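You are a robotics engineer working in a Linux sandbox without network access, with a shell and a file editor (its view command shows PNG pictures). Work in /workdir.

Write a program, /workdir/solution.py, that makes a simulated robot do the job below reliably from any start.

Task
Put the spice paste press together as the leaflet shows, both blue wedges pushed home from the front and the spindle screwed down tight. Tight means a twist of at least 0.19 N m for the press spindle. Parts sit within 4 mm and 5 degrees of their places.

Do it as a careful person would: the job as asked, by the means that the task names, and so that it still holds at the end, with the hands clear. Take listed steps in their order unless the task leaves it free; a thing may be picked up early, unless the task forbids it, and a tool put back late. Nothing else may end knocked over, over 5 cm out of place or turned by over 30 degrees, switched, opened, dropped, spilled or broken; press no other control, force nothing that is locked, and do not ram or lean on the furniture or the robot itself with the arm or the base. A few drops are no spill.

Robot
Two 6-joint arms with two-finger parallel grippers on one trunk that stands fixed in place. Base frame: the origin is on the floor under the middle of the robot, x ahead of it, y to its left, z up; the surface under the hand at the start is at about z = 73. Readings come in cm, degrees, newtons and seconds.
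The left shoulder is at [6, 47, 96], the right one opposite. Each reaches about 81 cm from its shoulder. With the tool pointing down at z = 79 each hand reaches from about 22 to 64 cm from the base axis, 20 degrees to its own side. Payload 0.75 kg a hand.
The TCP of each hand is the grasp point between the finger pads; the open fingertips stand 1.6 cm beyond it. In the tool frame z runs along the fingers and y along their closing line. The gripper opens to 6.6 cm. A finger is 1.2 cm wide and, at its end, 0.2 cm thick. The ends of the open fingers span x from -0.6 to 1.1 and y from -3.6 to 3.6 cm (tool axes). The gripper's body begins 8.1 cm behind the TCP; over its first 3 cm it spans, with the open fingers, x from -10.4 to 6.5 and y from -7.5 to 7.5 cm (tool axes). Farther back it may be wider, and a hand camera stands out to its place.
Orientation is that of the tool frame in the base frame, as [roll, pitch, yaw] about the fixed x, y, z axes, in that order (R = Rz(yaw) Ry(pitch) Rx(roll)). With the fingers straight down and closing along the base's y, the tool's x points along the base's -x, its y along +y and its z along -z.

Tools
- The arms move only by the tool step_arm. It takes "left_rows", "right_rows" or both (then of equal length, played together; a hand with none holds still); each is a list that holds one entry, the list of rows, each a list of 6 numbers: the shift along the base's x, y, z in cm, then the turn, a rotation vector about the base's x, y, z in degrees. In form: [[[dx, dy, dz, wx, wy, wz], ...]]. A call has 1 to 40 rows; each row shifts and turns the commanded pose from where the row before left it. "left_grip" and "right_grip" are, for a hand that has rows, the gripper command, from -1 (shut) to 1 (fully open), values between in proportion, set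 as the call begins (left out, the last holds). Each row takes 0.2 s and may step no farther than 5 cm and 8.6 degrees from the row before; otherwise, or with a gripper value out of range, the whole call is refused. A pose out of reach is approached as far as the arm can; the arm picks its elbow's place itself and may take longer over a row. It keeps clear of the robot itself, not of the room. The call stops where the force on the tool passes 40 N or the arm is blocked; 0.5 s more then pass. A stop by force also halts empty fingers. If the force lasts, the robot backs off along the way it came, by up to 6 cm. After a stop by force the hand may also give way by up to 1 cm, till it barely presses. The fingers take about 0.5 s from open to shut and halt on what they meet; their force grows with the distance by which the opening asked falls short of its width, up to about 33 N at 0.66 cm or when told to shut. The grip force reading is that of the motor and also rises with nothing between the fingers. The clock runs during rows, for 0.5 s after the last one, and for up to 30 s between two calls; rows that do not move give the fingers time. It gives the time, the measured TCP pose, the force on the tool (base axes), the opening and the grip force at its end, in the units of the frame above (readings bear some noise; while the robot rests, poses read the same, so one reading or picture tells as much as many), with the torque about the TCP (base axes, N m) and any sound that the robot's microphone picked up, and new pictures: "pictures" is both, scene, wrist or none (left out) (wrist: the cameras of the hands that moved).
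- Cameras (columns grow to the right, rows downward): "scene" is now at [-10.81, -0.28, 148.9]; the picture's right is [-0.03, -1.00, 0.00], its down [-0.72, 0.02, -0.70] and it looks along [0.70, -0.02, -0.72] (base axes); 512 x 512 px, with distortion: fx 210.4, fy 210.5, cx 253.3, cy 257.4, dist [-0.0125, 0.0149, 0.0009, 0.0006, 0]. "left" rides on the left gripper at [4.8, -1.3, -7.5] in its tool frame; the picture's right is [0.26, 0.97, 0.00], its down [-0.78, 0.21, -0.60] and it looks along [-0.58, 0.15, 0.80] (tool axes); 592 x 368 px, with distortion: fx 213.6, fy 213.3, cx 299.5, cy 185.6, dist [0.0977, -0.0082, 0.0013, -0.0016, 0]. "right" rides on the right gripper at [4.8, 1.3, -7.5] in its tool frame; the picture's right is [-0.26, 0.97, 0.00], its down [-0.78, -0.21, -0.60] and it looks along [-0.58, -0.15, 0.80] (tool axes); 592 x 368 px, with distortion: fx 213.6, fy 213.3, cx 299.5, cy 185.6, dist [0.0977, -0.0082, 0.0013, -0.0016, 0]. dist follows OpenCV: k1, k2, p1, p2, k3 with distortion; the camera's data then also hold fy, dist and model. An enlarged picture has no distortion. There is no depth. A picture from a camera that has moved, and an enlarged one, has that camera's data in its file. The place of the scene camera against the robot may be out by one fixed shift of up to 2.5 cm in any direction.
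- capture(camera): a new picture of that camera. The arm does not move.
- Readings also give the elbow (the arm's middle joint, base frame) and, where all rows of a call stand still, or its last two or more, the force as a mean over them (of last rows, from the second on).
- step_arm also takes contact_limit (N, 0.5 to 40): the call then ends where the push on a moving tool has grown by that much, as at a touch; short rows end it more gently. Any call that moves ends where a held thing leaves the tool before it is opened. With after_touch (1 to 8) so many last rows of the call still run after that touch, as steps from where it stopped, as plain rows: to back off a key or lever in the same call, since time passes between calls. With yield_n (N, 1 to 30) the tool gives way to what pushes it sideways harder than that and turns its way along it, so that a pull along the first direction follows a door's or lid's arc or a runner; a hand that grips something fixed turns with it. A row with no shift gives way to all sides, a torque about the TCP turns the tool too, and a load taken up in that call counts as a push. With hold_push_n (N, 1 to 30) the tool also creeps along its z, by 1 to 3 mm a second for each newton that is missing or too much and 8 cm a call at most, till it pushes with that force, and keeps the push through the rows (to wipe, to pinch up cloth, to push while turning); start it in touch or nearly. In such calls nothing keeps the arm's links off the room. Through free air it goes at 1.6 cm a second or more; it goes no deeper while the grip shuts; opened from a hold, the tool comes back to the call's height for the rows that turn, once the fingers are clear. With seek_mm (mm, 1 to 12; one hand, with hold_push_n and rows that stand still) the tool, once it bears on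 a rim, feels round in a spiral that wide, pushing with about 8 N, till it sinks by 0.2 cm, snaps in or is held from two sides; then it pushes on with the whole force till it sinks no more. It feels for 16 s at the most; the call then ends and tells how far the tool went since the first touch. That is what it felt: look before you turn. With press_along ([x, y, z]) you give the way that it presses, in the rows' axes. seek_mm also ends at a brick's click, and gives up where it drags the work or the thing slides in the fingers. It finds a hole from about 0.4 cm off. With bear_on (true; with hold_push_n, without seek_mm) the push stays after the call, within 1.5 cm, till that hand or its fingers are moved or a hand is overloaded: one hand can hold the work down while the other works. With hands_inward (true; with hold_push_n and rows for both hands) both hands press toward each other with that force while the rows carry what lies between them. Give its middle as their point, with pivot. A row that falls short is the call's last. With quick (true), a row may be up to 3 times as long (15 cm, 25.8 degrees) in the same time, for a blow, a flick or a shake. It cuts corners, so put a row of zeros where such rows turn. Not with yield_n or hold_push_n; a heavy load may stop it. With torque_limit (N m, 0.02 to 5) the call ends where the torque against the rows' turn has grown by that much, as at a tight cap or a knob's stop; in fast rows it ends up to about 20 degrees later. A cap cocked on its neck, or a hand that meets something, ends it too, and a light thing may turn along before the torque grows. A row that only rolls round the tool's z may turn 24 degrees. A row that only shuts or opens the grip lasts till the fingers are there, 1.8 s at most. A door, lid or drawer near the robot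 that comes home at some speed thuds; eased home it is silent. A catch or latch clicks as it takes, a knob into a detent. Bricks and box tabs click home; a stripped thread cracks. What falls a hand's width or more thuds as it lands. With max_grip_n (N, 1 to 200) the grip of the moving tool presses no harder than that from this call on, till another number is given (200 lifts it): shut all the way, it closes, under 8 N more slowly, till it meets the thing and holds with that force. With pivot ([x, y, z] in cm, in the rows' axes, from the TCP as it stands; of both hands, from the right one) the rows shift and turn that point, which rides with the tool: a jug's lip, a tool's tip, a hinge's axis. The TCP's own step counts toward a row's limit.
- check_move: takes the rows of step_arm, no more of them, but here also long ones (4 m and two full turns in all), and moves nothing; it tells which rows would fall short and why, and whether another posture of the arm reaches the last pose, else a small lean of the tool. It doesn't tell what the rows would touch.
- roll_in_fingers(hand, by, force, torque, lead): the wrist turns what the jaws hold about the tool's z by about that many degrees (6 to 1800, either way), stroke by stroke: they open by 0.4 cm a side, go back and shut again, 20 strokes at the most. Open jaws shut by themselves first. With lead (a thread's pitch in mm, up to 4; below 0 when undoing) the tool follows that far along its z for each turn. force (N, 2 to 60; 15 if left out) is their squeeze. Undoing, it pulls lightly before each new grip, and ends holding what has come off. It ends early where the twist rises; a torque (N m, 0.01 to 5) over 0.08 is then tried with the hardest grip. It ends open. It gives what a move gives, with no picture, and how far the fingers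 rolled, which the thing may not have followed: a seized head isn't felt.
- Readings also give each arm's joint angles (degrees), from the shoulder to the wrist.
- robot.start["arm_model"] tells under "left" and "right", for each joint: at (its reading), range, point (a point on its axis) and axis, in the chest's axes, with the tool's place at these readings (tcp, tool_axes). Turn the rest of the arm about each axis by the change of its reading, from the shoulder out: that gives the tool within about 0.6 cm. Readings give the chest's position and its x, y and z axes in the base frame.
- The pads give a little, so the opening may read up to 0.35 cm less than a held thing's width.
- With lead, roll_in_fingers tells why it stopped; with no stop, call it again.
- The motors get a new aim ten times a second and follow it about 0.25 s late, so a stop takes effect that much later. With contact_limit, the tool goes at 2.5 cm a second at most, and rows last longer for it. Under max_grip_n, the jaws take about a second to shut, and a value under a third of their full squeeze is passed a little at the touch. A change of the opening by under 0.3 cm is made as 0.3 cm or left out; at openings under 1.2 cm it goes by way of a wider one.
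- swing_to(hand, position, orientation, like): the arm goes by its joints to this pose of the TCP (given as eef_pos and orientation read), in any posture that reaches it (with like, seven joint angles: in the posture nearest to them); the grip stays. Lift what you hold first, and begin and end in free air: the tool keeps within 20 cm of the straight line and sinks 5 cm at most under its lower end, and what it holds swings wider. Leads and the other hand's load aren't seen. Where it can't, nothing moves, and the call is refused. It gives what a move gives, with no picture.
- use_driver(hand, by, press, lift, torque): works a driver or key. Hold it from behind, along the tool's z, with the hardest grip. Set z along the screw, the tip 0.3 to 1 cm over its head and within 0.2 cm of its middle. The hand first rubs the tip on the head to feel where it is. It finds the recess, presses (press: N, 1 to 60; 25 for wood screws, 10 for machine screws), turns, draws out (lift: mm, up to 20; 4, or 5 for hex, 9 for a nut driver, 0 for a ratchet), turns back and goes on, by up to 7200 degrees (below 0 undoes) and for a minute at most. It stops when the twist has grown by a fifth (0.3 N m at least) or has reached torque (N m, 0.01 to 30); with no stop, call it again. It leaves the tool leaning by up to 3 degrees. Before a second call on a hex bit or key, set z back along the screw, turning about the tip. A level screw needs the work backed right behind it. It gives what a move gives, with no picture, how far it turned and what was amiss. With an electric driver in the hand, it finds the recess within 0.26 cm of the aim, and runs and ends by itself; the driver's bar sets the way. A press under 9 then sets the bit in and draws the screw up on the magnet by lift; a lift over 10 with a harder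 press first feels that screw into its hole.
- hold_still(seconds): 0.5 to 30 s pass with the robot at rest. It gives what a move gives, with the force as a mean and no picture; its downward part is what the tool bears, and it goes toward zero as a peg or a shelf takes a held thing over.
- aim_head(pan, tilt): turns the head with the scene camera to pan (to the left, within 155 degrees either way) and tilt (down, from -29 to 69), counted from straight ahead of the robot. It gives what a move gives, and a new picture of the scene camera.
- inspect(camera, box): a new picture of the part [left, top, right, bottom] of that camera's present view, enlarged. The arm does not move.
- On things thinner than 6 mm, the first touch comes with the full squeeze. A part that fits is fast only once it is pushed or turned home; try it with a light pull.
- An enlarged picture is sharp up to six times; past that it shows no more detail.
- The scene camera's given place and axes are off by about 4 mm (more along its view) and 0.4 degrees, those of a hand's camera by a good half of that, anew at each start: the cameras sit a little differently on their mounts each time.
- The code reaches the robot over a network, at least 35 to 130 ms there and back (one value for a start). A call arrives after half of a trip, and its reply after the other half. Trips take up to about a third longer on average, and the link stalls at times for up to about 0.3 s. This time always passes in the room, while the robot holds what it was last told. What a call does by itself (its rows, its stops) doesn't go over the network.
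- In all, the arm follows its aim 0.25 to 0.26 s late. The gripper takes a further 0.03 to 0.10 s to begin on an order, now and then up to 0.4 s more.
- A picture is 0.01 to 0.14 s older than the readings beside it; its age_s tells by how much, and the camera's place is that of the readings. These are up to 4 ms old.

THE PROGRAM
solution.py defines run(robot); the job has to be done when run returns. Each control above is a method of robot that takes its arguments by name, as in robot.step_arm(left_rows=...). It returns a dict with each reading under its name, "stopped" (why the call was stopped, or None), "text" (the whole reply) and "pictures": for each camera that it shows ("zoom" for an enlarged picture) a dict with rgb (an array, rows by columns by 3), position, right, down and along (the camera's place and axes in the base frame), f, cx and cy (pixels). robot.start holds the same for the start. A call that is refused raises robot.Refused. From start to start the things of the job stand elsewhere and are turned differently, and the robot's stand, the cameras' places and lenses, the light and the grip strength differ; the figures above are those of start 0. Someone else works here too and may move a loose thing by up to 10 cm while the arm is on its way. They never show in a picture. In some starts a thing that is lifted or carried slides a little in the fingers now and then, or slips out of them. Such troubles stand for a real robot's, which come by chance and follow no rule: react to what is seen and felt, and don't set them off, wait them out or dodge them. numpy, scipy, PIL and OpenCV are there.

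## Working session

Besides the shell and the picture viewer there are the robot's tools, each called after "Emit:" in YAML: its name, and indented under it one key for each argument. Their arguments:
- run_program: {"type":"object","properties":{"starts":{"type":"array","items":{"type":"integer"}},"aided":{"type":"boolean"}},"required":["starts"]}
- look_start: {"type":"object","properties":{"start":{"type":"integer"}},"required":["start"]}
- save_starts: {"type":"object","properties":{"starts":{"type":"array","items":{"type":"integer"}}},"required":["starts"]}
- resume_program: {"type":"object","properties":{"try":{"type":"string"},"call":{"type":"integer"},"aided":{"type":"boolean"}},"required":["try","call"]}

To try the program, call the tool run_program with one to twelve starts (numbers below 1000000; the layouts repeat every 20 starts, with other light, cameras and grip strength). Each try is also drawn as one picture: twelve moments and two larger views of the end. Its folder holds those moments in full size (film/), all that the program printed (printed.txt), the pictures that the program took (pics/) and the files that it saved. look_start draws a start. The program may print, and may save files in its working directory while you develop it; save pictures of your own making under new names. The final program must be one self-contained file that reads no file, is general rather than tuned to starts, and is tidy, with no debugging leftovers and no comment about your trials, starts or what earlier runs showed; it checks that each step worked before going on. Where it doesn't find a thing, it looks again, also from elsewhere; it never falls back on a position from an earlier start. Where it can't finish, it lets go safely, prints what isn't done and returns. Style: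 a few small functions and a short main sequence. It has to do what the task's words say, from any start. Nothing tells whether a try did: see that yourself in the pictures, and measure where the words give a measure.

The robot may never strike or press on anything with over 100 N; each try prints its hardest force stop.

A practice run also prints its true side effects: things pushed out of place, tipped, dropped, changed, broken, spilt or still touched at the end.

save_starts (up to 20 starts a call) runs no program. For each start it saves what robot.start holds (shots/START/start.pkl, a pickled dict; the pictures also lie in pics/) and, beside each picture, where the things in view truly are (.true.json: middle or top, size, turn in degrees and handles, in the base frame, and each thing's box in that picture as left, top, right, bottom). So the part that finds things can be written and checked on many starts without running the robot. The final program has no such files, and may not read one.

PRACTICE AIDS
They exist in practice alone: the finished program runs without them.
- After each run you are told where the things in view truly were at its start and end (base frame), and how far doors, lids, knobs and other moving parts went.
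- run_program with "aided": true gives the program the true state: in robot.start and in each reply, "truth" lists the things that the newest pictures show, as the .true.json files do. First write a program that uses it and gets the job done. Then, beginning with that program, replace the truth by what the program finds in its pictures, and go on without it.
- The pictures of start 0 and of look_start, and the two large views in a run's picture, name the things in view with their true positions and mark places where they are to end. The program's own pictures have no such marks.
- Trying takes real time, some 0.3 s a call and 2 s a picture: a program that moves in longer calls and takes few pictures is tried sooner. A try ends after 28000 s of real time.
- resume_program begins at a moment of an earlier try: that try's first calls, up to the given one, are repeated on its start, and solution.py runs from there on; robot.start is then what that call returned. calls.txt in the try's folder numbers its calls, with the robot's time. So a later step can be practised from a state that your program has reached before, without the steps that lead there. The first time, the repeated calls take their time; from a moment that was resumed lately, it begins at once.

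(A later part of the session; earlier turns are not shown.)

```bash
cd /workdir; cat src/c_see.py src/d_arm.py
```

```text
# ---------------------------------------------------------------- pictures and edge fitting

# Logarithms of red to green, blue to green and brightness, each against the table top's.
COLOURS = {"oak": (0.37, -0.2, -0.1), "pine": (0.3, -0.19, 0.1), "steel": (0.24, -0.01, -0.25),
           "mahogany": (0.48, -0.12, -0.73), "black": (0.2, 0.05, -1.1), "red": (0.89, -0.17, -0.77),
           "blue": (-0.14, 0.51, -0.28)}


def camera_pose(data):
    T = at(*data["position"])
    T[:3, :3] = Rotation.from_matrix(np.c_[data["right"], data["down"], data["along"]]).as_matrix()
    return T


def stitched(tiles):
    """One picture out of several enlargements from the same camera pose."""
    f = min(t["f"] for t in tiles)
    centres = np.array([(t["cx"], t["cy"]) for t in tiles]) * [[f / t["f"]] for t in tiles]
    sizes = np.array([t["rgb"].shape[1::-1] for t in tiles]) * [[f / t["f"]] for t in tiles]
    centre = centres.max(0)
    size = (centre - centres + sizes).max(0).astype(int)
    rgb = np.zeros((size[1], size[0], 3), np.uint8)
    for t, own in zip(tiles, centres):
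        cv2.warpAffine(t["rgb"], np.c_[np.eye(2) * f / t["f"], centre - own], size.tolist(), rgb,
                       borderMode=cv2.BORDER_TRANSPARENT)
    return {**tiles[0], "rgb": rgb, "f": f, "cx": centre[0], "cy": centre[1]}


def edge_strength(slope, brightness):
    return np.clip((slope / (brightness + 40) - 0.04) / 0.16, 0, 1)


def widened(image, reach):
    disc = cv2.getStructuringElement(cv2.MORPH_ELLIPSE, (2 * reach + 1,) * 2)
    return cv2.GaussianBlur(cv2.dilate(image, disc), (0, 0), 0.5 * reach)


class Picture:
    """A picture and the camera (a Body) that took it."""

    def __init__(self, data, camera):
        self.camera = camera
        self.rgb = cv2.GaussianBlur(data["rgb"].astype(np.float32), (0, 0), 0.7)
        self.focus = np.array([data["f"], data.get("fy", data["f"])])
        self.centre = np.array([data["cx"], data["cy"]])
        self.dist = data.get("dist", np.zeros(5))
        self.extent = np.array(self.rgb.shape[1::-1])

    def pixels(self, points):
        """Pixels of points that are given in the camera's frame."""
        xy = points[..., :2] / np.maximum(points[..., 2:], 0.5)
        if np.any(self.dist):
            k1, k2, p1, p2, _ = self.dist
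            x, y, r2 = xy[..., 0], xy[..., 1], np.minimum((xy ** 2).sum(-1), 4)
            radial = 1 + k1 * r2 + k2 * r2 ** 2
            xy = np.stack([x * radial + 2 * p1 * x * y + p2 * (r2 + 2 * x * x),
                           y * radial + 2 * p2 * x * y + p1 * (r2 + 2 * y * y)], -1)
        return xy * self.focus + self.centre

    def project(self, points):
        return self.pixels(apply(inv(self.camera.world), points))

    def shows(self, uv, border=3):
        return ((uv > border) & (uv < self.extent - 1 - border)).all(-1)

    def colours(self, uv):
        flat = uv.reshape(len(uv), -1, 2).astype(np.float32)
        found = cv2.remap(self.rgb, flat, None, cv2.INTER_LINEAR, borderMode=cv2.BORDER_REPLICATE)
        return found.reshape(*uv.shape[:-1], 3)

    def sample(self, image, uv, *layer):
        u, v = np.moveaxis(np.clip(uv + 0.5, 0, self.extent - 1).astype(np.int32), -1, 0)
        return image[(*layer, v, u)]

    def colour_map(self, name, table_colour):
        """How well each pixel fits the named colour, from 0 to 1."""
        r, g, b = np.moveaxis(np.log((self.rgb + 12) / (np.float32(table_colour) + 12)), 2, 0)
        gaps = (np.stack([r - g, b - g, (r + g + b) / 3], -1) - COLOURS[name]) / (0.09, 0.08, 0.45)
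        fits = np.exp(-0.5 * (gaps ** 2).sum(-1)).astype(np.float32)
        return cv2.GaussianBlur(cv2.morphologyEx(fits, cv2.MORPH_OPEN, np.ones((4, 4))), (0, 0), 2)

    def edge_maps(self, reach, known=()):
        """For each of six directions, how clear an edge across it lies within reach of each pixel.
        The known edges are left out."""
        gx, gy = (cv2.Sobel(self.rgb, -1, *order, scale=0.25) for order in ((1, 0), (0, 1)))
        slopes = np.float32([norm(np.cos(a) * gx + np.sin(a) * gy) for a in np.arange(6) * np.pi / 6])
        steepest = slopes.max(0) + 1e-6
        strength = edge_strength(steepest, self.rgb.mean(2))
        for uv in (uv for edges in known for uv in edges.uv):
            cv2.circle(strength, np.round(uv).astype(int).tolist(), 3, 0, -1)
        maps = np.array([widened(strength * (slope / steepest) ** 6, reach) for slope in slopes])
        return maps - 0.6 * maps.mean(0)

    def rate(self, maps, uv, normals, colour=None, outline=None):
        """How well each row of edge points lies on the edge maps, with the colour inside its outline
        and not outside. Rare directions count more."""
        direction = np.round(np.arctan2(normals[:, 1], normals[:, 0]) * 6 / np.pi).astype(int) % 6
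        weight = np.bincount(direction)[direction] ** -0.5
        score = self.sample(maps, uv, direction)
        if colour is not None:
            beside = np.float32(6 * normals)
            score = 0.6 * score + outline * (self.sample(colour, uv - beside) - 0.7 * self.sample(colour, uv + beside))
        return (score * self.shows(uv)) @ weight / weight.sum()


class Edges:
    """The edge points of a body that a picture should show, and the edges found beside them."""

    def __init__(self, picture, body, others=(), spacing=4.0, border=3):
        self.picture, self.body = picture, body
        shape, to_camera = body.shape, inv(picture.camera.world) @ body.world
        eye = inv(to_camera)[:3, 3]
        view = unit(eye - shape.points)
        facing = np.stack([(view * shape.n1).sum(1), (view * shape.n2).sum(1)])
        outline = (facing.prod(0) < 0) & ~shape.hollow
        sharp = ((shape.n1 * shape.n2).sum(1) < 0.85) & (shape.radius < 0.13)
        crease = sharp & np.where(shape.hollow, facing.max(0) > 0.1, facing.min(0) > 0.05)
        seen = apply(to_camera, shape.points)
        index = np.flatnonzero((outline | crease) & (seen[:, 2] > 3) & picture.shows(picture.pixels(seen), border))
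        probes = apply(body.world, shape.points[index] + 0.05 * view[index])
        for other in {body, *others} - {picture.camera.parent} if len(index) else ():
            back = inv(other.world)
            margin = -0.02 if other is body else other.margin
            shown = ~other.shape.hides(apply(back, picture.camera.world[:3, 3]), apply(back, probes), margin)
            index, probes = index[shown], probes[shown]
        inward = -(shape.n1 + shape.n2)[index]
        out = unit(np.cross(shape.along[index], view[index]))
        out *= np.where((out * inward).sum(1) > 0, -1, 1)[:, None]
        depth = inward / (1 + (shape.n1 * shape.n2).sum(1))[index, None]
        rounding = np.where(outline[index, None], depth + out, 0) * shape.radius[index, None]
        points = shape.points[index] + rounding
        uv, ahead, outside = (picture.pixels(apply(to_camera, points + d))
                              for d in (0, 0.01 * shape.along[index], 0.01 * out))
        normal = unit(ahead - uv) @ [[0, 1], [-1, 0]]
        normal *= np.sign((normal * (outside - uv)).sum(1))[:, None]
        keep = np.unique(np.c_[uv // spacing, shape.source[index, :3]], axis=0, return_index=True)[1]
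        keep = keep[norm(ahead - uv)[keep] > 0.002 * picture.focus[0] / seen[index[keep], 2]]
        self.index, self.points, self.uv, self.normal = index[keep], points[keep], uv[keep], normal[keep]
        self.bounds = outline[self.index] & (shape.colour[self.index] == shape.solids[0].colour)

    def search(self, width):
        """Finds the colour edges along each point's normal, with their strengths."""
        s = np.arange(-int(width) - 3, int(width) + 4.0)
        tangent = self.normal @ [[0, 1], [-1, 0]]
        line = self.uv[:, None] + s[:, None] * self.normal[:, None]
        profile = sum(self.picture.colours(line + k * tangent[:, None]) for k in (-2, -1, 0, 1, 2)) / 5
        slope = norm(profile[:, 2:] - profile[:, :-2])
        before, here, after = slope[:, :-2], slope[:, 1:-1], slope[:, 2:]
        peak = (here > before) & (here >= after) & self.picture.shows(line[:, 2:-2], 1)
        self.offsets = s[2:-2] + np.where(peak, 0.5 * (after - before) / (2 * here - before - after + 1e-6), 0)
        self.strength = peak * edge_strength(here, profile[:, 2:-2].mean(2))

    def misses(self, blur):
        """How far the found edges lie from the points now, in pixels, and how much each counts."""
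        uv = self.picture.project(apply(self.body.world, self.points))
        gap = self.offsets - ((uv - self.uv) * self.normal).sum(1)[:, None]
        weight = self.strength * np.exp(-0.5 * (gap / blur) ** 2)
        total = weight.sum(1) + 1e-9
        return (weight * gap).sum(1) / total, total / (total + 0.15)

    def slopes(self, frames):
        """How the points move along their normals for each cm and degree of each frame's own twist."""
        world = apply(self.body.world, self.points)
        uv = self.picture.project(world)
        grad = np.stack([((self.picture.project(world + 0.01 * axis) - uv) * self.normal).sum(1) / 0.01
                         for axis in np.eye(3)], 1)
        columns = np.zeros((len(world), len(frames), 6))
        for k, frame in enumerate(frames):
            sign = self.body.rides_on(frame) - self.picture.camera.rides_on(frame)
            if sign:
                own = sign * grad @ frame.world[:3, :3]
                columns[:, k] = np.c_[own, np.radians(np.cross(apply(inv(frame.world), world), own))]
        return columns.reshape(len(world), -1)


def spread(*sigmas):
    """The covariance of a twist whose six numbers vary independently."""
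    return np.diag(np.maximum(sigmas, 1e-4) ** 2)


def fit(pictures, bodies, free, others=(), blurs=(4.0, 2.0, 1.2, 0.8), expected=None):
    """Moves the free frames, each within its covariance about its expected pose, until the bodies'
    edges lie on those in the pictures. Gives the edges and the covariances that remain."""
    expected = {frame: frame.local for frame in free} | (expected or {})
    prior = block_diag(*(np.linalg.inv(cov) for cov in free.values()))
    for blur in blurs:
        found = [Edges(p, b, [*bodies, *others]) for p in pictures for b in bodies]
        found = [e for e in found if len(e.points)]
        for e in found:
            e.search(3 * blur)
            e.jacobian = e.slopes(free)
        for _ in range(5):
            A = prior
            b = -prior @ np.concatenate([twist(inv(expected[frame]) @ frame.local) for frame in free])
            for e in found:
                miss, weight = e.misses(blur)
                weighted = e.jacobian.T * weight / (1.5 * blur) ** 2
                A, b = A + weighted @ e.jacobian, b + weighted @ miss
            for frame, change in zip(free, np.linalg.solve(A, b).reshape(-1, 6)):
                frame.local = frame.local @ pose(change[:3], change[3:])
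    cov = np.linalg.inv(A)
    return found, {frame: cov[6 * k:6 * k + 6, 6 * k:6 * k + 6] for k, frame in enumerate(free)}


def agreement(found, bodies=None):
    """The share of the bodies' edge points that lie on an edge in the pictures; few points count less."""
    weights = [e.misses(0.8)[1] for e in found if bodies is None or e.body in bodies]
    return sum(w.sum() for w in weights) / (sum(map(len, weights)) + 6)


def likely_twists(picture, bodies, others, frame, cov, count):
    """Searches the frame's covariance for the twists that lay the bodies best on the picture's edges."""
    found = [Edges(picture, b, [*bodies, *others], spacing=7) for b in bodies]
    points = np.vstack([apply(inv(frame.world) @ e.body.world, e.points) for e in found])
    if len(points) < 10:
        return np.zeros((1, 6))
    few = slice(None, None, len(points) // 200 + 1)
    points, normals = points[few], np.vstack([e.normal for e in found])[few]
    sign = -1 if picture.camera.rides_on(frame) else 1
    random, twists = np.random.default_rng(0), np.zeros((1, 6))
    for scale, reach in ((1.3, 9), (0.3, 4)):
        twists = np.vstack([twists, np.resize(twists, (3000, 6)) + scale * random.multivariate_normal(np.zeros(6), cov, 3000)])
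        moved = points + sign * (twists[:, None, :3] + np.cross(np.radians(twists[:, None, 3:]), points))
        score = picture.rate(picture.edge_maps(reach), picture.project(apply(frame.world, moved)), normals)
        twists = twists[np.argsort(0.003 * (twists @ np.linalg.inv(cov) * twists).sum(1) - score)[:40]]
    return distinct(twists, lambda a, b: norm(a[:3] - b[:3]) + 0.2 * norm(a[3:] - b[3:]) > 0.8, count)


def best_fit(pictures, bodies, others, frame, cov, guesses=3):
    """Moves one frame, from wherever in its covariance it may be, to where the bodies fit best.
    Gives the agreement."""
    expected, results = frame.local, []
    for change in likely_twists(pictures[0], bodies, others, frame, cov, guesses) if guesses else [np.zeros(6)]:
        frame.local = expected @ pose(change[:3], change[3:])
        found, _ = fit(pictures, bodies, {frame: cov}, others, (3, 1.5, 0.9), {frame: expected})
        results.append((agreement(found), frame.local))
    quality, frame.local = max(results, key=lambda r: r[0])
    return quality


def likely_poses(picture, maps, colour, shape, attitudes, places, count=10):
    """The poses, out of the attitudes at the places, that lay the shape best on the edge maps."""
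    rated, to_camera = [], inv(picture.camera.world)
    tiles = np.unique(places[:, :2] // 36, axis=0, return_inverse=True)[1].ravel()
    for tile, attitude in itertools.product(set(tiles), attitudes):
        near = places[tiles == tile]
        e = Edges(picture, Body("trial", shape, at(*near.mean(0)) @ attitude), border=-np.inf)
        if len(e.points) >= 10:
            few = slice(None, None, len(e.points) // 70 + 1)
            seen = np.float32(apply(to_camera @ attitude, e.points[few])) + np.float32(near @ to_camera[:3, :3].T)[:, None]
            score = picture.rate(maps, picture.pixels(seen), e.normal[few], colour, e.bounds[few])
            rated += [(score[i], at(*near[i]) @ attitude) for i in np.argsort(-score)[:10]]
    poses = [T for _, T in sorted(rated, key=lambda r: -r[0])]
    return distinct(poses, lambda A, B: norm(apply(A, shape.corners) - apply(B, shape.corners)).max() > 1.1, count)


def distinct(ranked, differ, count):
    chosen = []
    for item in ranked:
        if len(chosen) < count and all(differ(item, other) for other in chosen):
            chosen.append(item)
    return chosen


# ---------------------------------------------------------------- the arms

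LINKS = ((0, 0, 0), (0, 0, 0), (5.955, 0, 30), (0, 0, 30), (0, 0, 0), (0, 0, 0))
AXES = np.array([Z, Y, Y, Z, Y, Z])
TOOL = 19.97                                            # from the wrist's centre to the TCP
LIMITS = np.array([(-170, -100, 24, -165, 12, -170), (170, 68, 170, 165, 122, 170)])
FRICTION = np.array([0.2, 1.2, 0.45, 0.3, 0.3, 0.22])   # how far each joint trails its command, in degrees
OPEN = 6.6
# What may be wrong in an arm's readings: each joint's zero, its sag under load, the arm's place against
# the scene camera, the camera's place on the hand, and a rest that holds only nearby.
ERRORS = np.r_[[1.3] * 6, [1.2] * 6, [1.3] * 3, [0.1] * 3, 0.25, 0.25, 0.25, 0.6, 0.6, 0.6]


class Arm:
    """An arm's kinematics, its command, and what its camera has taught about its readings."""

    def __init__(self, side, start):
        self.side, self.held = side, None
        self.shoulder = np.add(start["chest position"], start["arm_model"][side]["point"][1])
        self.hand = Body(side + " hand", hand_shape(-1.3 if side == "left" else 1.3), margin=0.6)
        self.fingers = [Body("finger", finger_shape(s), parent=self.hand, margin=0.08) for s in (1, -1)]
        self.forearm = Body("forearm", Shape([box(3, 3, (-2, 32))], pitch=5), margin=1.0)
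        self.grasp = Body("grasp", parent=self.hand)
        self.errors, self.cov = np.zeros(len(ERRORS)), np.diag(ERRORS ** 2)
        self.read(start)
        self.camera = Body("camera", local=inv(self.reported) @ camera_pose(start["pictures"][side]), parent=self.hand)
        self.command, self.bias, self.learnt_at = self.joints, np.zeros(6), self.joints

    def read(self, reading):
        self.reported = at(*reading[self.side + "_eef_pos"])
        self.reported[:3, :3] = Rotation.from_euler("xyz", reading[self.side + "_orientation"], degrees=True).as_matrix()
        self.joints, self.width = self.inverse(self.reported), reading[self.side + "_width"]
        self.hand.local = self.reported @ self.correction(self.joints)
        self.forearm.local = self.hand.local @ inv(self.reported) @ self.links(self.joints)[2]
        for finger, sign in zip(self.fingers, (1, -1)):
            finger.local = at(y=sign * self.width / 2)

    def links(self, joints):
        """The frames of the six joints and of the tool."""
        frames = [at(*self.shoulder)]
        for link, axis, angle in zip(LINKS, AXES, joints):
            frames.append(frames[-1] @ pose(link, axis * angle))
        return np.array(frames[1:] + [frames[-1] @ at(z=TOOL)])

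    def inverse(self, T):
        wrist = T[:3, 3] - TOOL * T[:3, 2] - self.shoulder
        upper, fore, crook = norm(LINKS[2]), LINKS[3][2], np.arctan2(LINKS[2][0], LINKS[2][2])
        elbow = np.arccos(np.clip((wrist @ wrist - upper ** 2 - fore ** 2) / (2 * upper * fore), -1, 1))
        lean = np.arctan2(norm(wrist[:2]), wrist[2]) - np.arctan2(fore * np.sin(elbow), upper + fore * np.cos(elbow))
        arm = np.degrees([np.arctan2(wrist[1], wrist[0]), lean - crook, elbow + crook])
        R = (rot(z=arm[0]) @ rot(y=arm[1] + arm[2])).T @ T
        return np.r_[arm, np.degrees(np.arctan2([R[1, 2], norm(R[:2, 2]), R[2, 1]], [R[0, 2], R[2, 2], -R[2, 0]]))]

    def effects(self, joints):
        """How each of the errors moves the tool, in the tool's own axes."""
        frames = self.links(joints)
        tcp, R = frames[6, :3, 3], frames[6, :3, :3]
        axes = np.einsum("nij,nj->ni", frames[:6, :3, :3], AXES)
        turns = np.c_[np.radians(np.cross(axes, tcp - frames[:6, :3, 3])) @ R, axes @ R].T
        levers = -np.cross(axes, tcp - 10 * R[:, 2] - frames[:6, :3, 3])[:, 2] / (40, 40, 30, 10, 10, 10)
        return np.c_[turns, turns * levers, np.r_[R.T, np.zeros((3, 3))], np.eye(6, 3), np.eye(6)]

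    def correction(self, joints):
        error = self.effects(joints) @ self.errors
        return pose(error[:3], error[3:])

    def pose_at(self, joints):
        return self.links(joints)[6] @ self.correction(joints)

    def joints_for(self, T):
        """The joints' readings that truly put the tool at T."""
        joints = self.inverse(T)
        for _ in range(2):
            joints = self.inverse(T @ inv(self.correction(joints)))
        return joints

    def slack(self, T):
        """How many degrees the joints stay within their limits with the tool at T."""
        for solve in (self.inverse, self.joints_for):
            joints = solve(T)
            slack = min((joints - LIMITS[0]).min(), (LIMITS[1] - joints).min())
            if slack < -12:
                break
        return slack

    def doubt(self):
        """The covariance of the hand's pose, grown with the way it has come since the last look."""
        kept = np.exp(-0.02 - norm(self.joints - self.learnt_at) / 60)
        scale = np.r_[np.ones(len(ERRORS) - 6), np.full(6, kept)]
        self.errors, self.learnt_at = self.errors * scale, self.joints
        self.cov = self.cov * np.outer(scale, scale) + np.diag((1 - scale ** 2) * ERRORS ** 2)
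        self.hand.local = self.reported @ self.correction(self.joints)
        H = self.effects(self.joints)
        return H @ self.cov @ H.T

    def learn(self, cov):
        """Takes over the hand's pose as a picture has shown it, with its covariance."""
        H = self.effects(self.joints)
        before = H @ self.cov @ H.T
        gain = self.cov @ H.T @ np.linalg.inv(before)
        self.errors = self.errors + gain @ (twist(inv(self.reported) @ self.hand.local) - H @ self.errors)
        self.cov = self.cov - gain @ (before - cov) @ gain.T

    def path_to(self, T, straight, count):
        """Joint angles from here to T, along a straight line or as the joints go."""
        if not straight:
            return np.linspace(self.joints, self.joints_for(T), count + 1)
        way = step_between(self.hand.world, T)
        return np.array([self.joints] + [self.joints_for(stepped(self.hand.world, way * (k + 1) / count)) for k in range(count)])

    def poses_to(self, T, straight, count):
        return [self.pose_at(joints) for joints in self.path_to(T, straight, count)]

    def rows(self, path):
        """The rows that lead the joints along the path; the first take up their friction."""
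        way = path[-1] - self.joints
        path = path + self.bias + FRICTION * np.sign(way) * (abs(way) > 0.2 * FRICTION)
        lead_in = np.linspace(self.command, path[0], int(abs(self.command - path[0]).sum() / 4) + 1, endpoint=False)
        poses = [self.links(joints)[6] for joints in (*lead_in, *path)]
        self.command = path[-1]
        return [step_between(A, B).tolist() for A, B in zip(poses, poses[1:])]

    def forget_command(self):
        """Takes the command to be where the robot has set it by itself: at the readings, before they sagged."""
        self.command = self.joints + self.bias - np.clip(self.bias, -FRICTION, FRICTION)

    def shapes(self, T, width):
        """The gripper's shapes and their poses with the tool at T."""
        return [(self.hand.shape, T)] + [(f.shape, T @ at(y=s * width / 2)) for f, s in zip(self.fingers, (1, -1))]
```

```bash
cd /workdir; cat src/e_cell.py src/f_plan.py
```

```text
# ---------------------------------------------------------------- the robot and what it knows of the table

TABLE = 73.0
BOARD = 0.8
FIELD = (27, 80), (-52, 52)                             # the part of the table that is searched
AT_REST = spread(0.1, 0.1, 0, 0, 0, 0.6)                # how far things may be off since the last look
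NUDGED = spread(0.4, 0.4, 0, 0, 0, 3)
ASKEW = spread(0.25, 0.25, 0.6, 3, 3, 3)
GRIPPED = spread(0.1, 0.05, 0.1, 0.5, 0.8, 0.5)
SLIPPED = spread(0.4, 0.15, 0.4, 1.5, 5, 2)
STILL = [0] * 6
GOOD = 0.47                                             # the agreement of a right fit is above this


class Cell:
    def __init__(self, robot):
        self.robot = robot
        self.arms = [Arm(side, robot.start) for side in ("left", "right")]
        self.base, self.parts = press_parts()
        self.boards = [Thing("board", Shape([box(12.5, 15, (0, BOARD), "oak")])) for _ in range(2)]
        self.stands = stands(self.parts)
        self.things = []                                # those whose places are known
        self.limits = [Body("table", Shape([box(150, 150, (0, TABLE))], pitch=50))]
        self.head = self.wide = self.table_colour = None

    def everything(self):
        return [self.base, *self.boards, *self.parts, *self.stands]

    def riders(self, thing):
        """The thing and all that it carries."""
        return [t for t in self.everything() if t.rides_on(thing)]

    def read(self, reading):
        for arm in self.arms:
            arm.read(reading)
        return reading

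    # -------- moving

    def step(self, rows, **options):
        """Plays the arms' rows. Where a call is stopped, the commands fall back to the readings."""
        for first in range(0, max(map(len, rows.values())), 40):
            reading = self.read(self.robot.step_arm(**{arm.side + "_rows": [own[first:first + 40]] for arm, own in rows.items()}, **options))
            short = reading["stopped"] or "out of reach" in reading["text"]
            for arm in rows if short else ():
                arm.forget_command()
            if reading["stopped"]:
                raise Lost(reading["stopped"].split(";")[0])
            if short:
                return False
        return True

    def move(self, goals, straight=True, pace=2.5, touching=False):
        """Moves hands to their goals together, at so many cm a row."""
        longest = max(norm(np.reshape(step_between(A, B), (2, 3))) @ (1, 0.55)
                      for arm, T in goals.items() for A, B in itertools.pairwise(arm.poses_to(T, straight, 10)))
        paths = {arm: arm.path_to(T, straight, int(10 * longest / pace) + 1) for arm, T in goals.items()}
        rows = {arm: arm.rows(path) for arm, path in paths.items()}
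        count = max(map(len, rows.values()))
        if self.step({arm: [STILL] * (count - len(own)) + own + [STILL] for arm, own in rows.items()}) and not touching:
            for arm, path in paths.items():
                arm.bias = np.clip(arm.bias + 0.7 * np.clip(path[-1] - arm.joints, -1.5, 1.5), -4, 4)

    def reach(self, goals, within=0.15, tries=4, **options):
        """Moves hands through free air until the readings put them within so many cm of their goals."""
        for _ in range(tries):
            self.move(goals, **options)
            if all(distance(arm.hand.world, T) < within for arm, T in goals.items()):
                break

    def grip(self, widths):
        self.step({arm: [STILL] for arm in widths}, **{arm.side + "_grip": 2 * min(w, OPEN) / OPEN - 1 for arm, w in widths.items()})

    def obstacles(self, arm):
        bodies = self.limits + self.things + self.robot_bodies()
        return [body for body in bodies if body is not arm.forearm and not body.rides_on(arm.hand)]

    # -------- looking

    def robot_bodies(self):
        return [body for arm in self.arms for body in (arm.hand, *arm.fingers, arm.forearm)]

    def enlarged(self, points):
        """An enlarged picture from the scene camera that shows all the points."""
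        uv = np.clip(self.wide.project(points), 0, self.wide.extent - 1)
        low, size = uv.min(0), np.ptp(uv, axis=0)
        counts = np.ceil(size / (0.46 * self.wide.focus)).astype(int)
        side = max((size / counts).max() + 3, self.wide.extent[0] / 7)
        tiles = []
        for cell in np.ndindex(*counts):
            corner = np.clip(low + (np.add(cell, 0.5)) * size / counts - side / 2, 0, self.wide.extent - side)
            box = np.r_[corner, corner + side].astype(int).tolist()
            tiles.append(self.robot.inspect(camera="scene", box=box)["pictures"]["zoom"])
        return Picture(stitched(tiles), self.head)

    def close_up(self, point):
        return self.enlarged(point + np.array(corners(8, 14, 6)))

    def overview(self, nearest):
        return self.enlarged([(x, y, z) for x in (nearest, 72) for y in FIELD[1] for z in (TABLE, TABLE + 8)])

    def from_hand(self, arm):
        return Picture(self.robot.capture(camera=arm.side)["pictures"][arm.side], arm.camera)

    def calibrate(self, arm):
        """Finds how the camera sits on the hand by where it shows the open fingers' ends."""
        ends = [Body("end", Shape(finger.shape.solids[:1], 0.15), parent=finger) for finger in arm.fingers]
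        found, _ = fit([self.from_hand(arm)], ends, {arm.camera: spread(0.2, 0.2, 0.3, 0.25, 0.25, 0.25)}, blurs=(8, 5, 3, 2, 1.2, 0.8))
        DEBUG and note("camera", arm.side, twist(arm.camera.local)[:3], round(agreement(found), 2))

    def check_load(self, arm, picture):
        """Finds the load anew in the hand's picture if it has slid in the fingers."""
        others, fits = self.robot_bodies() + self.things, []
        for cov, guesses, handicap in ((GRIPPED, 0, 0), (SLIPPED, 3, 0.12)):
            arm.grasp.local = np.eye(4)
            fits.append((best_fit([picture], [arm.held], others, arm.grasp, cov, guesses) - handicap, arm.grasp.local))
            if fits[0][0] > 0.62:
                break
        quality, arm.grasp.local = max(fits, key=lambda f: f[0])
        if quality > fits[0][0]:
            DEBUG and print("  slipped %.2f %.2f" % (fits[0][0], quality + 0.12), twist(arm.grasp.local))
            arm.held.local, arm.grasp.local = arm.grasp.local @ arm.held.local, np.eye(4)

    def look(self, arm, around=None):
        """Corrects the hand's pose, its load's and those of the things in view by a picture from the hand,
        and one from the scene camera if a point to look around is given. Gives the pictures and the edges."""
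        pictures = [self.from_hand(arm)] + ([] if around is None else [self.close_up(around)])
        standing = [t for t in self.things if t is not arm.held]
        mounted = [p for p in self.parts if p.parent is p.host]
        cov = arm.doubt()
        free = {arm.hand: cov} | {t: AT_REST for t in standing if not t.parent} | {p: spread(*p.play) for p in mounted}
        if arm.held:
            free[arm.grasp] = GRIPPED
            self.check_load(arm, pictures[0])
        before = {frame: frame.local for frame in free}
        expected = before | {arm.grasp: np.eye(4)} | {p: p.seat for p in mounted}
        unsure = norm(np.sqrt(np.diag(cov)) * (1, 1, 0.5, 0.2, 0.2, 0.1)) > 0.25
        for widening in (1, 6) if unsure else (0, 6):
            if widening:
                best_fit(pictures[:1], standing, self.robot_bodies() + self.things, arm.hand, widening * cov)
            found, left = fit(pictures, self.things, free, self.robot_bodies(), (2.0, 1.2, 0.8), expected)
            DEBUG and self.log(arm, pictures, found, before, cov)
            seen = [e for e in found if e.picture is pictures[0] and e.body is not arm.held]
            if agreement(seen) > GOOD or sum(len(e.points) for e in seen) < 40:
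                arm.learn(left[arm.hand])
                return pictures, found
            for frame, local in before.items():
                frame.local = local
        raise Lost(f"the {arm.side} camera does not show what it should")

    def locate(self, thing, cov, picture=None):
        """Corrects a thing's pose within the covariance by the scene camera. Gives the agreement."""
        picture = picture or self.close_up(apply(thing.world, thing.shape.middle))
        return best_fit([picture], self.riders(thing), self.robot_bodies() + self.things, thing, cov)

    def support(self, places):
        """The places, each at the height of the board or table under it."""
        places = np.c_[np.asarray(places)[:, :2], np.full(len(places), TABLE)]
        for board in (b for b in self.boards if b in self.things):
            places[board.shape.contains(apply(inv(board.world), places + (0, 0, BOARD / 2))), 2] += BOARD
        return places

    def find(self, thing, picture, depth=0.03):
        """Searches the picture for a thing, with all that it carries, on the table and on the boards."""
        others = self.things
        shape = Shape([Solid(apply(inv(thing.world) @ t.world, s.corners), s.colour, s.radius)
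                       for t in self.riders(thing) for s in t.shape.solids])
        colour = picture.colour_map(shape.solids[0].colour, self.table_colour)
        maps = picture.edge_maps(5, [Edges(picture, t, others, 2) for t in others])
        places = self.support(list(itertools.product(*(np.arange(*side, 0.8) for side in FIELD))))
        places = places[picture.sample(cv2.dilate(colour, np.ones((99, 99))), picture.project(places)) > 0.4]
        yaws = np.arange(0, 360 / len(thing.turns[:2]), min(15, 70 / shape.size))
        best = 0.0, None
        for T in likely_poses(picture, maps, colour, shape, [rot(z=a) @ rest for rest in thing.rests for a in yaws], places):
            foot = Body("foot", local=at(*T[:3, 3]))
            trial = Body(thing.name, shape, inv(foot.local) @ T, foot)
            found, _ = fit([picture], [trial], {foot: spread(1, 1, depth, 0, 0, 8)}, others + self.robot_bodies(), (6, 3, 1.5, 0.8))
            if agreement(found) > 0.4:
                score = agreement(found) + picture.rate(maps, found[0].uv, found[0].normal, colour, found[0].bounds)
                foot.local[2, 3] = T[2, 3] if thing in self.parts else TABLE
                if score > best[0] and clearance([(shape, trial.world)], others) > -0.35:
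                    best = score, trial.world
        DEBUG and note(thing.name[:5], round(best[0], 2), end=" ")
        if best[0] < 0.92:
            raise Lost(f"the {thing.name} was not found")
        thing.put(min((best[1] @ rot(z=turn) for turn in thing.turns), key=lambda T: distance(T, thing.world)))
        self.things = others + self.riders(thing)

    def survey(self):
        """Finds everything on the table, and with that the scene camera's height and tilt."""
        data = self.read(self.robot.aim_head(pan=0, tilt=50))["pictures"]["scene"]
        self.head = Body("head", local=camera_pose(data))
        self.wide = Picture(data, self.head)
        front = [(x, y, TABLE) for x in range(28, 42, 2) for y in range(-30, 31, 4)]
        self.table_colour = np.median(self.wide.colours(self.wide.project(front)), 0)
        picture, mount = self.overview(40), {self.head: self.head.local}
        for thing in (self.base, *self.boards):
            self.find(thing, picture, depth=1.5)
        free = {self.head: spread(1.5, 1.5, 1.5, 0.4, 0.4, 0.4)} | {t: spread(1, 1, 0, 0, 0, 2) for t in self.things}
        fit([picture], self.things, free, blurs=(12, 8, 4, 2, 1.2, 0.8))
        for part in sorted(self.parts, key=lambda p: (p.shape.solids[0].colour == "steel", -len(p.shape.points))):
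            self.find(part, picture)
        for stand in self.stands:
            board = min(self.boards, key=lambda b: norm(b.world[:2, 3] - stand.world[:2, 3]))
            quarters = round((yaw_of(stand.world) - yaw_of(board.world)) / 90)
            stand.put(at(*stand.world[:3, 3]) @ rot(z=yaw_of(board.world) + 90 * quarters), board)
        back = max(apply(b.world, b.shape.corners)[:, 0].max() for b in self.boards) + 3
        self.limits.append(Body("whatever stands behind the boards", Shape([box((back, 150), 150, (0, 200))], pitch=50)))
        fit([picture], self.things, free | {p: AT_REST for p in self.parts}, blurs=(2, 1.2, 0.8), expected=mount)

    def review(self):
        """Checks all loose things against a new picture, and searches for those that are gone."""
        picture = self.overview(24)
        loose = [t for t in self.everything() if not t.parent]
        gone = [t for t in loose if t not in self.things or self.locate(t, NUDGED, picture) < 0.6]
        DEBUG and print("gone:", [t.name for t in gone])
        self.things = [t for t in self.things if not any(t.rides_on(g) for g in gone)]
        for thing in gone:
            self.find(thing, picture)


# ---------------------------------------------------------------- choosing grips and routes

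PAD = 0.35                                              # the pads' middle along the tool's x
FAR, NEAR = 8.0, 3.0                                    # how far from a grip the hand stops to look
LIFT = 4.5


def tool_poses(grips):
    """Every way to take the grips: the tool's pose in the thing's frame, and the width between the pads."""
    for (point, axis, width), sign, lean in itertools.product(grips, (1, -1), np.arange(-180, 180, 7.5)):
        y, z = sign * axis, rot(*axis * lean)[:3, :3] @ -Z
        G = at(*point)
        G[:3, :3] = np.c_[np.cross(y, z), y, z]
        yield G @ at(x=-PAD), width


def grip_cost(cell, arm, thing, G, width, stations, limit):
    """How awkward it is to hold the thing by G at all the stations; infinite where it is beyond the limit."""
    tools = [T @ G for T in stations] + [stations[0] @ G @ at(z=-FAR)]
    leans = [180 - tilt_of(T) for T in tools]
    cost = 0.02 * np.mean(leans) if max(leans) < 72 else np.inf
    slack = np.inf
    for T in tools:
        if cost + 0.1 * max(0, 14 - slack) >= limit or slack < 0:
            return np.inf
        slack = min(slack, arm.slack(T))
    cost += 0.1 * max(0, 14 - slack)
    riders = cell.riders(thing)
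    if cost >= limit or slack < 0 or clearance(arm.shapes(thing.world @ G, width + 1.2), riders) < 0.05:
        return np.inf
    others = [body for body in cell.limits + cell.things if body not in riders]
    gap = min(clearance(arm.shapes(T, width + 1.2), others) for T in tools)
    return cost + 2 * max(0, 1.2 - gap) if gap > 0.15 else np.inf


def choose_grip(cell, thing, grips, arms, ways):
    """The easiest arm, grip and way, out of ways that each list the poses the thing has to be held in;
    None where there is none."""
    best = np.inf, None
    options = sorted(tool_poses(grips), key=lambda g: -tilt_of(thing.world @ g[0]))
    for (G, width), arm, way in itertools.product(options, arms, ways):
        cost = grip_cost(cell, arm, thing, G, width, way, best[0])
        if cost < best[0]:
            best = cost, (arm, G, width, way)
    DEBUG and best[1] and note("grip", thing.name, arm_text(*best[1]), "cost %.2f" % best[0])
    return best[1]


def free_spots(cell, part):
    """Poses in which the part could stand on the bare table, the nearest first."""
    others = [t for t in cell.things if t is not part]
    spots = [at(x, y, TABLE) @ rot(z=yaw) for x in (34, 40, 48) for y in (-34, -26, -4, 4, 30, 38) for yaw in (0, 90)]
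    spots = [T for T in spots if clearance([(part.shape, T)], others) > 2.5]
    return sorted(spots, key=lambda T: norm(T[:2, 3] - part.world[:2, 3]) + 0.1 * abs(yaw_of(T)))


def raised(arm, T, rise):
    """The pose so much higher, and as much nearer to the shoulder as the arm's reach needs."""
    inward = unit((arm.shoulder - T[:3, 3]) * (1, 1, 0))
    poses = [at(*Z * rise + inward * pull) @ T for pull in range(0, rise + 1, 2)]
    return next((P for P in poses if arm.slack(P) > 3), poses[-1])


def room(cell, arm, T):
    """The gap between the hand, with its load, and everything else, if the tool were at T."""
    shapes = arm.shapes(T, arm.width)
    if arm.held:
        shapes.append((arm.held.shape, T @ inv(arm.hand.world) @ arm.held.world))
    return clearance(shapes, cell.obstacles(arm))


def route(cell, arm, goal):
    """The lowest way to the goal that keeps clear of everything, as poses to swing through."""
    start = arm.hand.world
    ends = room(cell, arm, start), room(cell, arm, goal)

    def clear(A, B):
        path = np.linspace(arm.joints_for(A), arm.joints_for(B), int(distance(A, B) / 2.5) + 2)
        for T in map(arm.pose_at, path[1:]):
            needed = min(2.5, *(min(gap, 1.6) - 0.4 + 0.15 * norm(T[:2, 3] - end[:2, 3]) for gap, end in zip(ends, (start, goal))))
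            if room(cell, arm, T) < needed:
                return False
        return True

    for up, down in sorted(itertools.product(range(0, 25, 4), repeat=2), key=lambda r: (max(r), sum(r))):
        poses = [start, raised(arm, start, up), raised(arm, goal, down), goal]
        if min(map(arm.slack, poses[1:3])) > -4 and all(clear(*poses[k:k + 2]) for k in (1, 0, 2)):
            return poses[1 + (up == 0):4 - (down == 0)]
    raise Failed(f"the {arm.side} hand found no clear way")


def travel(cell, arm, goal):
    for T in route(cell, arm, goal):
        cell.reach({arm: T}, within=1.0, tries=2, straight=False, pace=3.0 if arm.held else 4.5)


def park(cell, arm):
    goal = at(24, np.sign(arm.shoulder[1]) * 44, 104) @ rot(y=180)
    if distance(arm.hand.world, goal) > 5:
        travel(cell, arm, goal)
```

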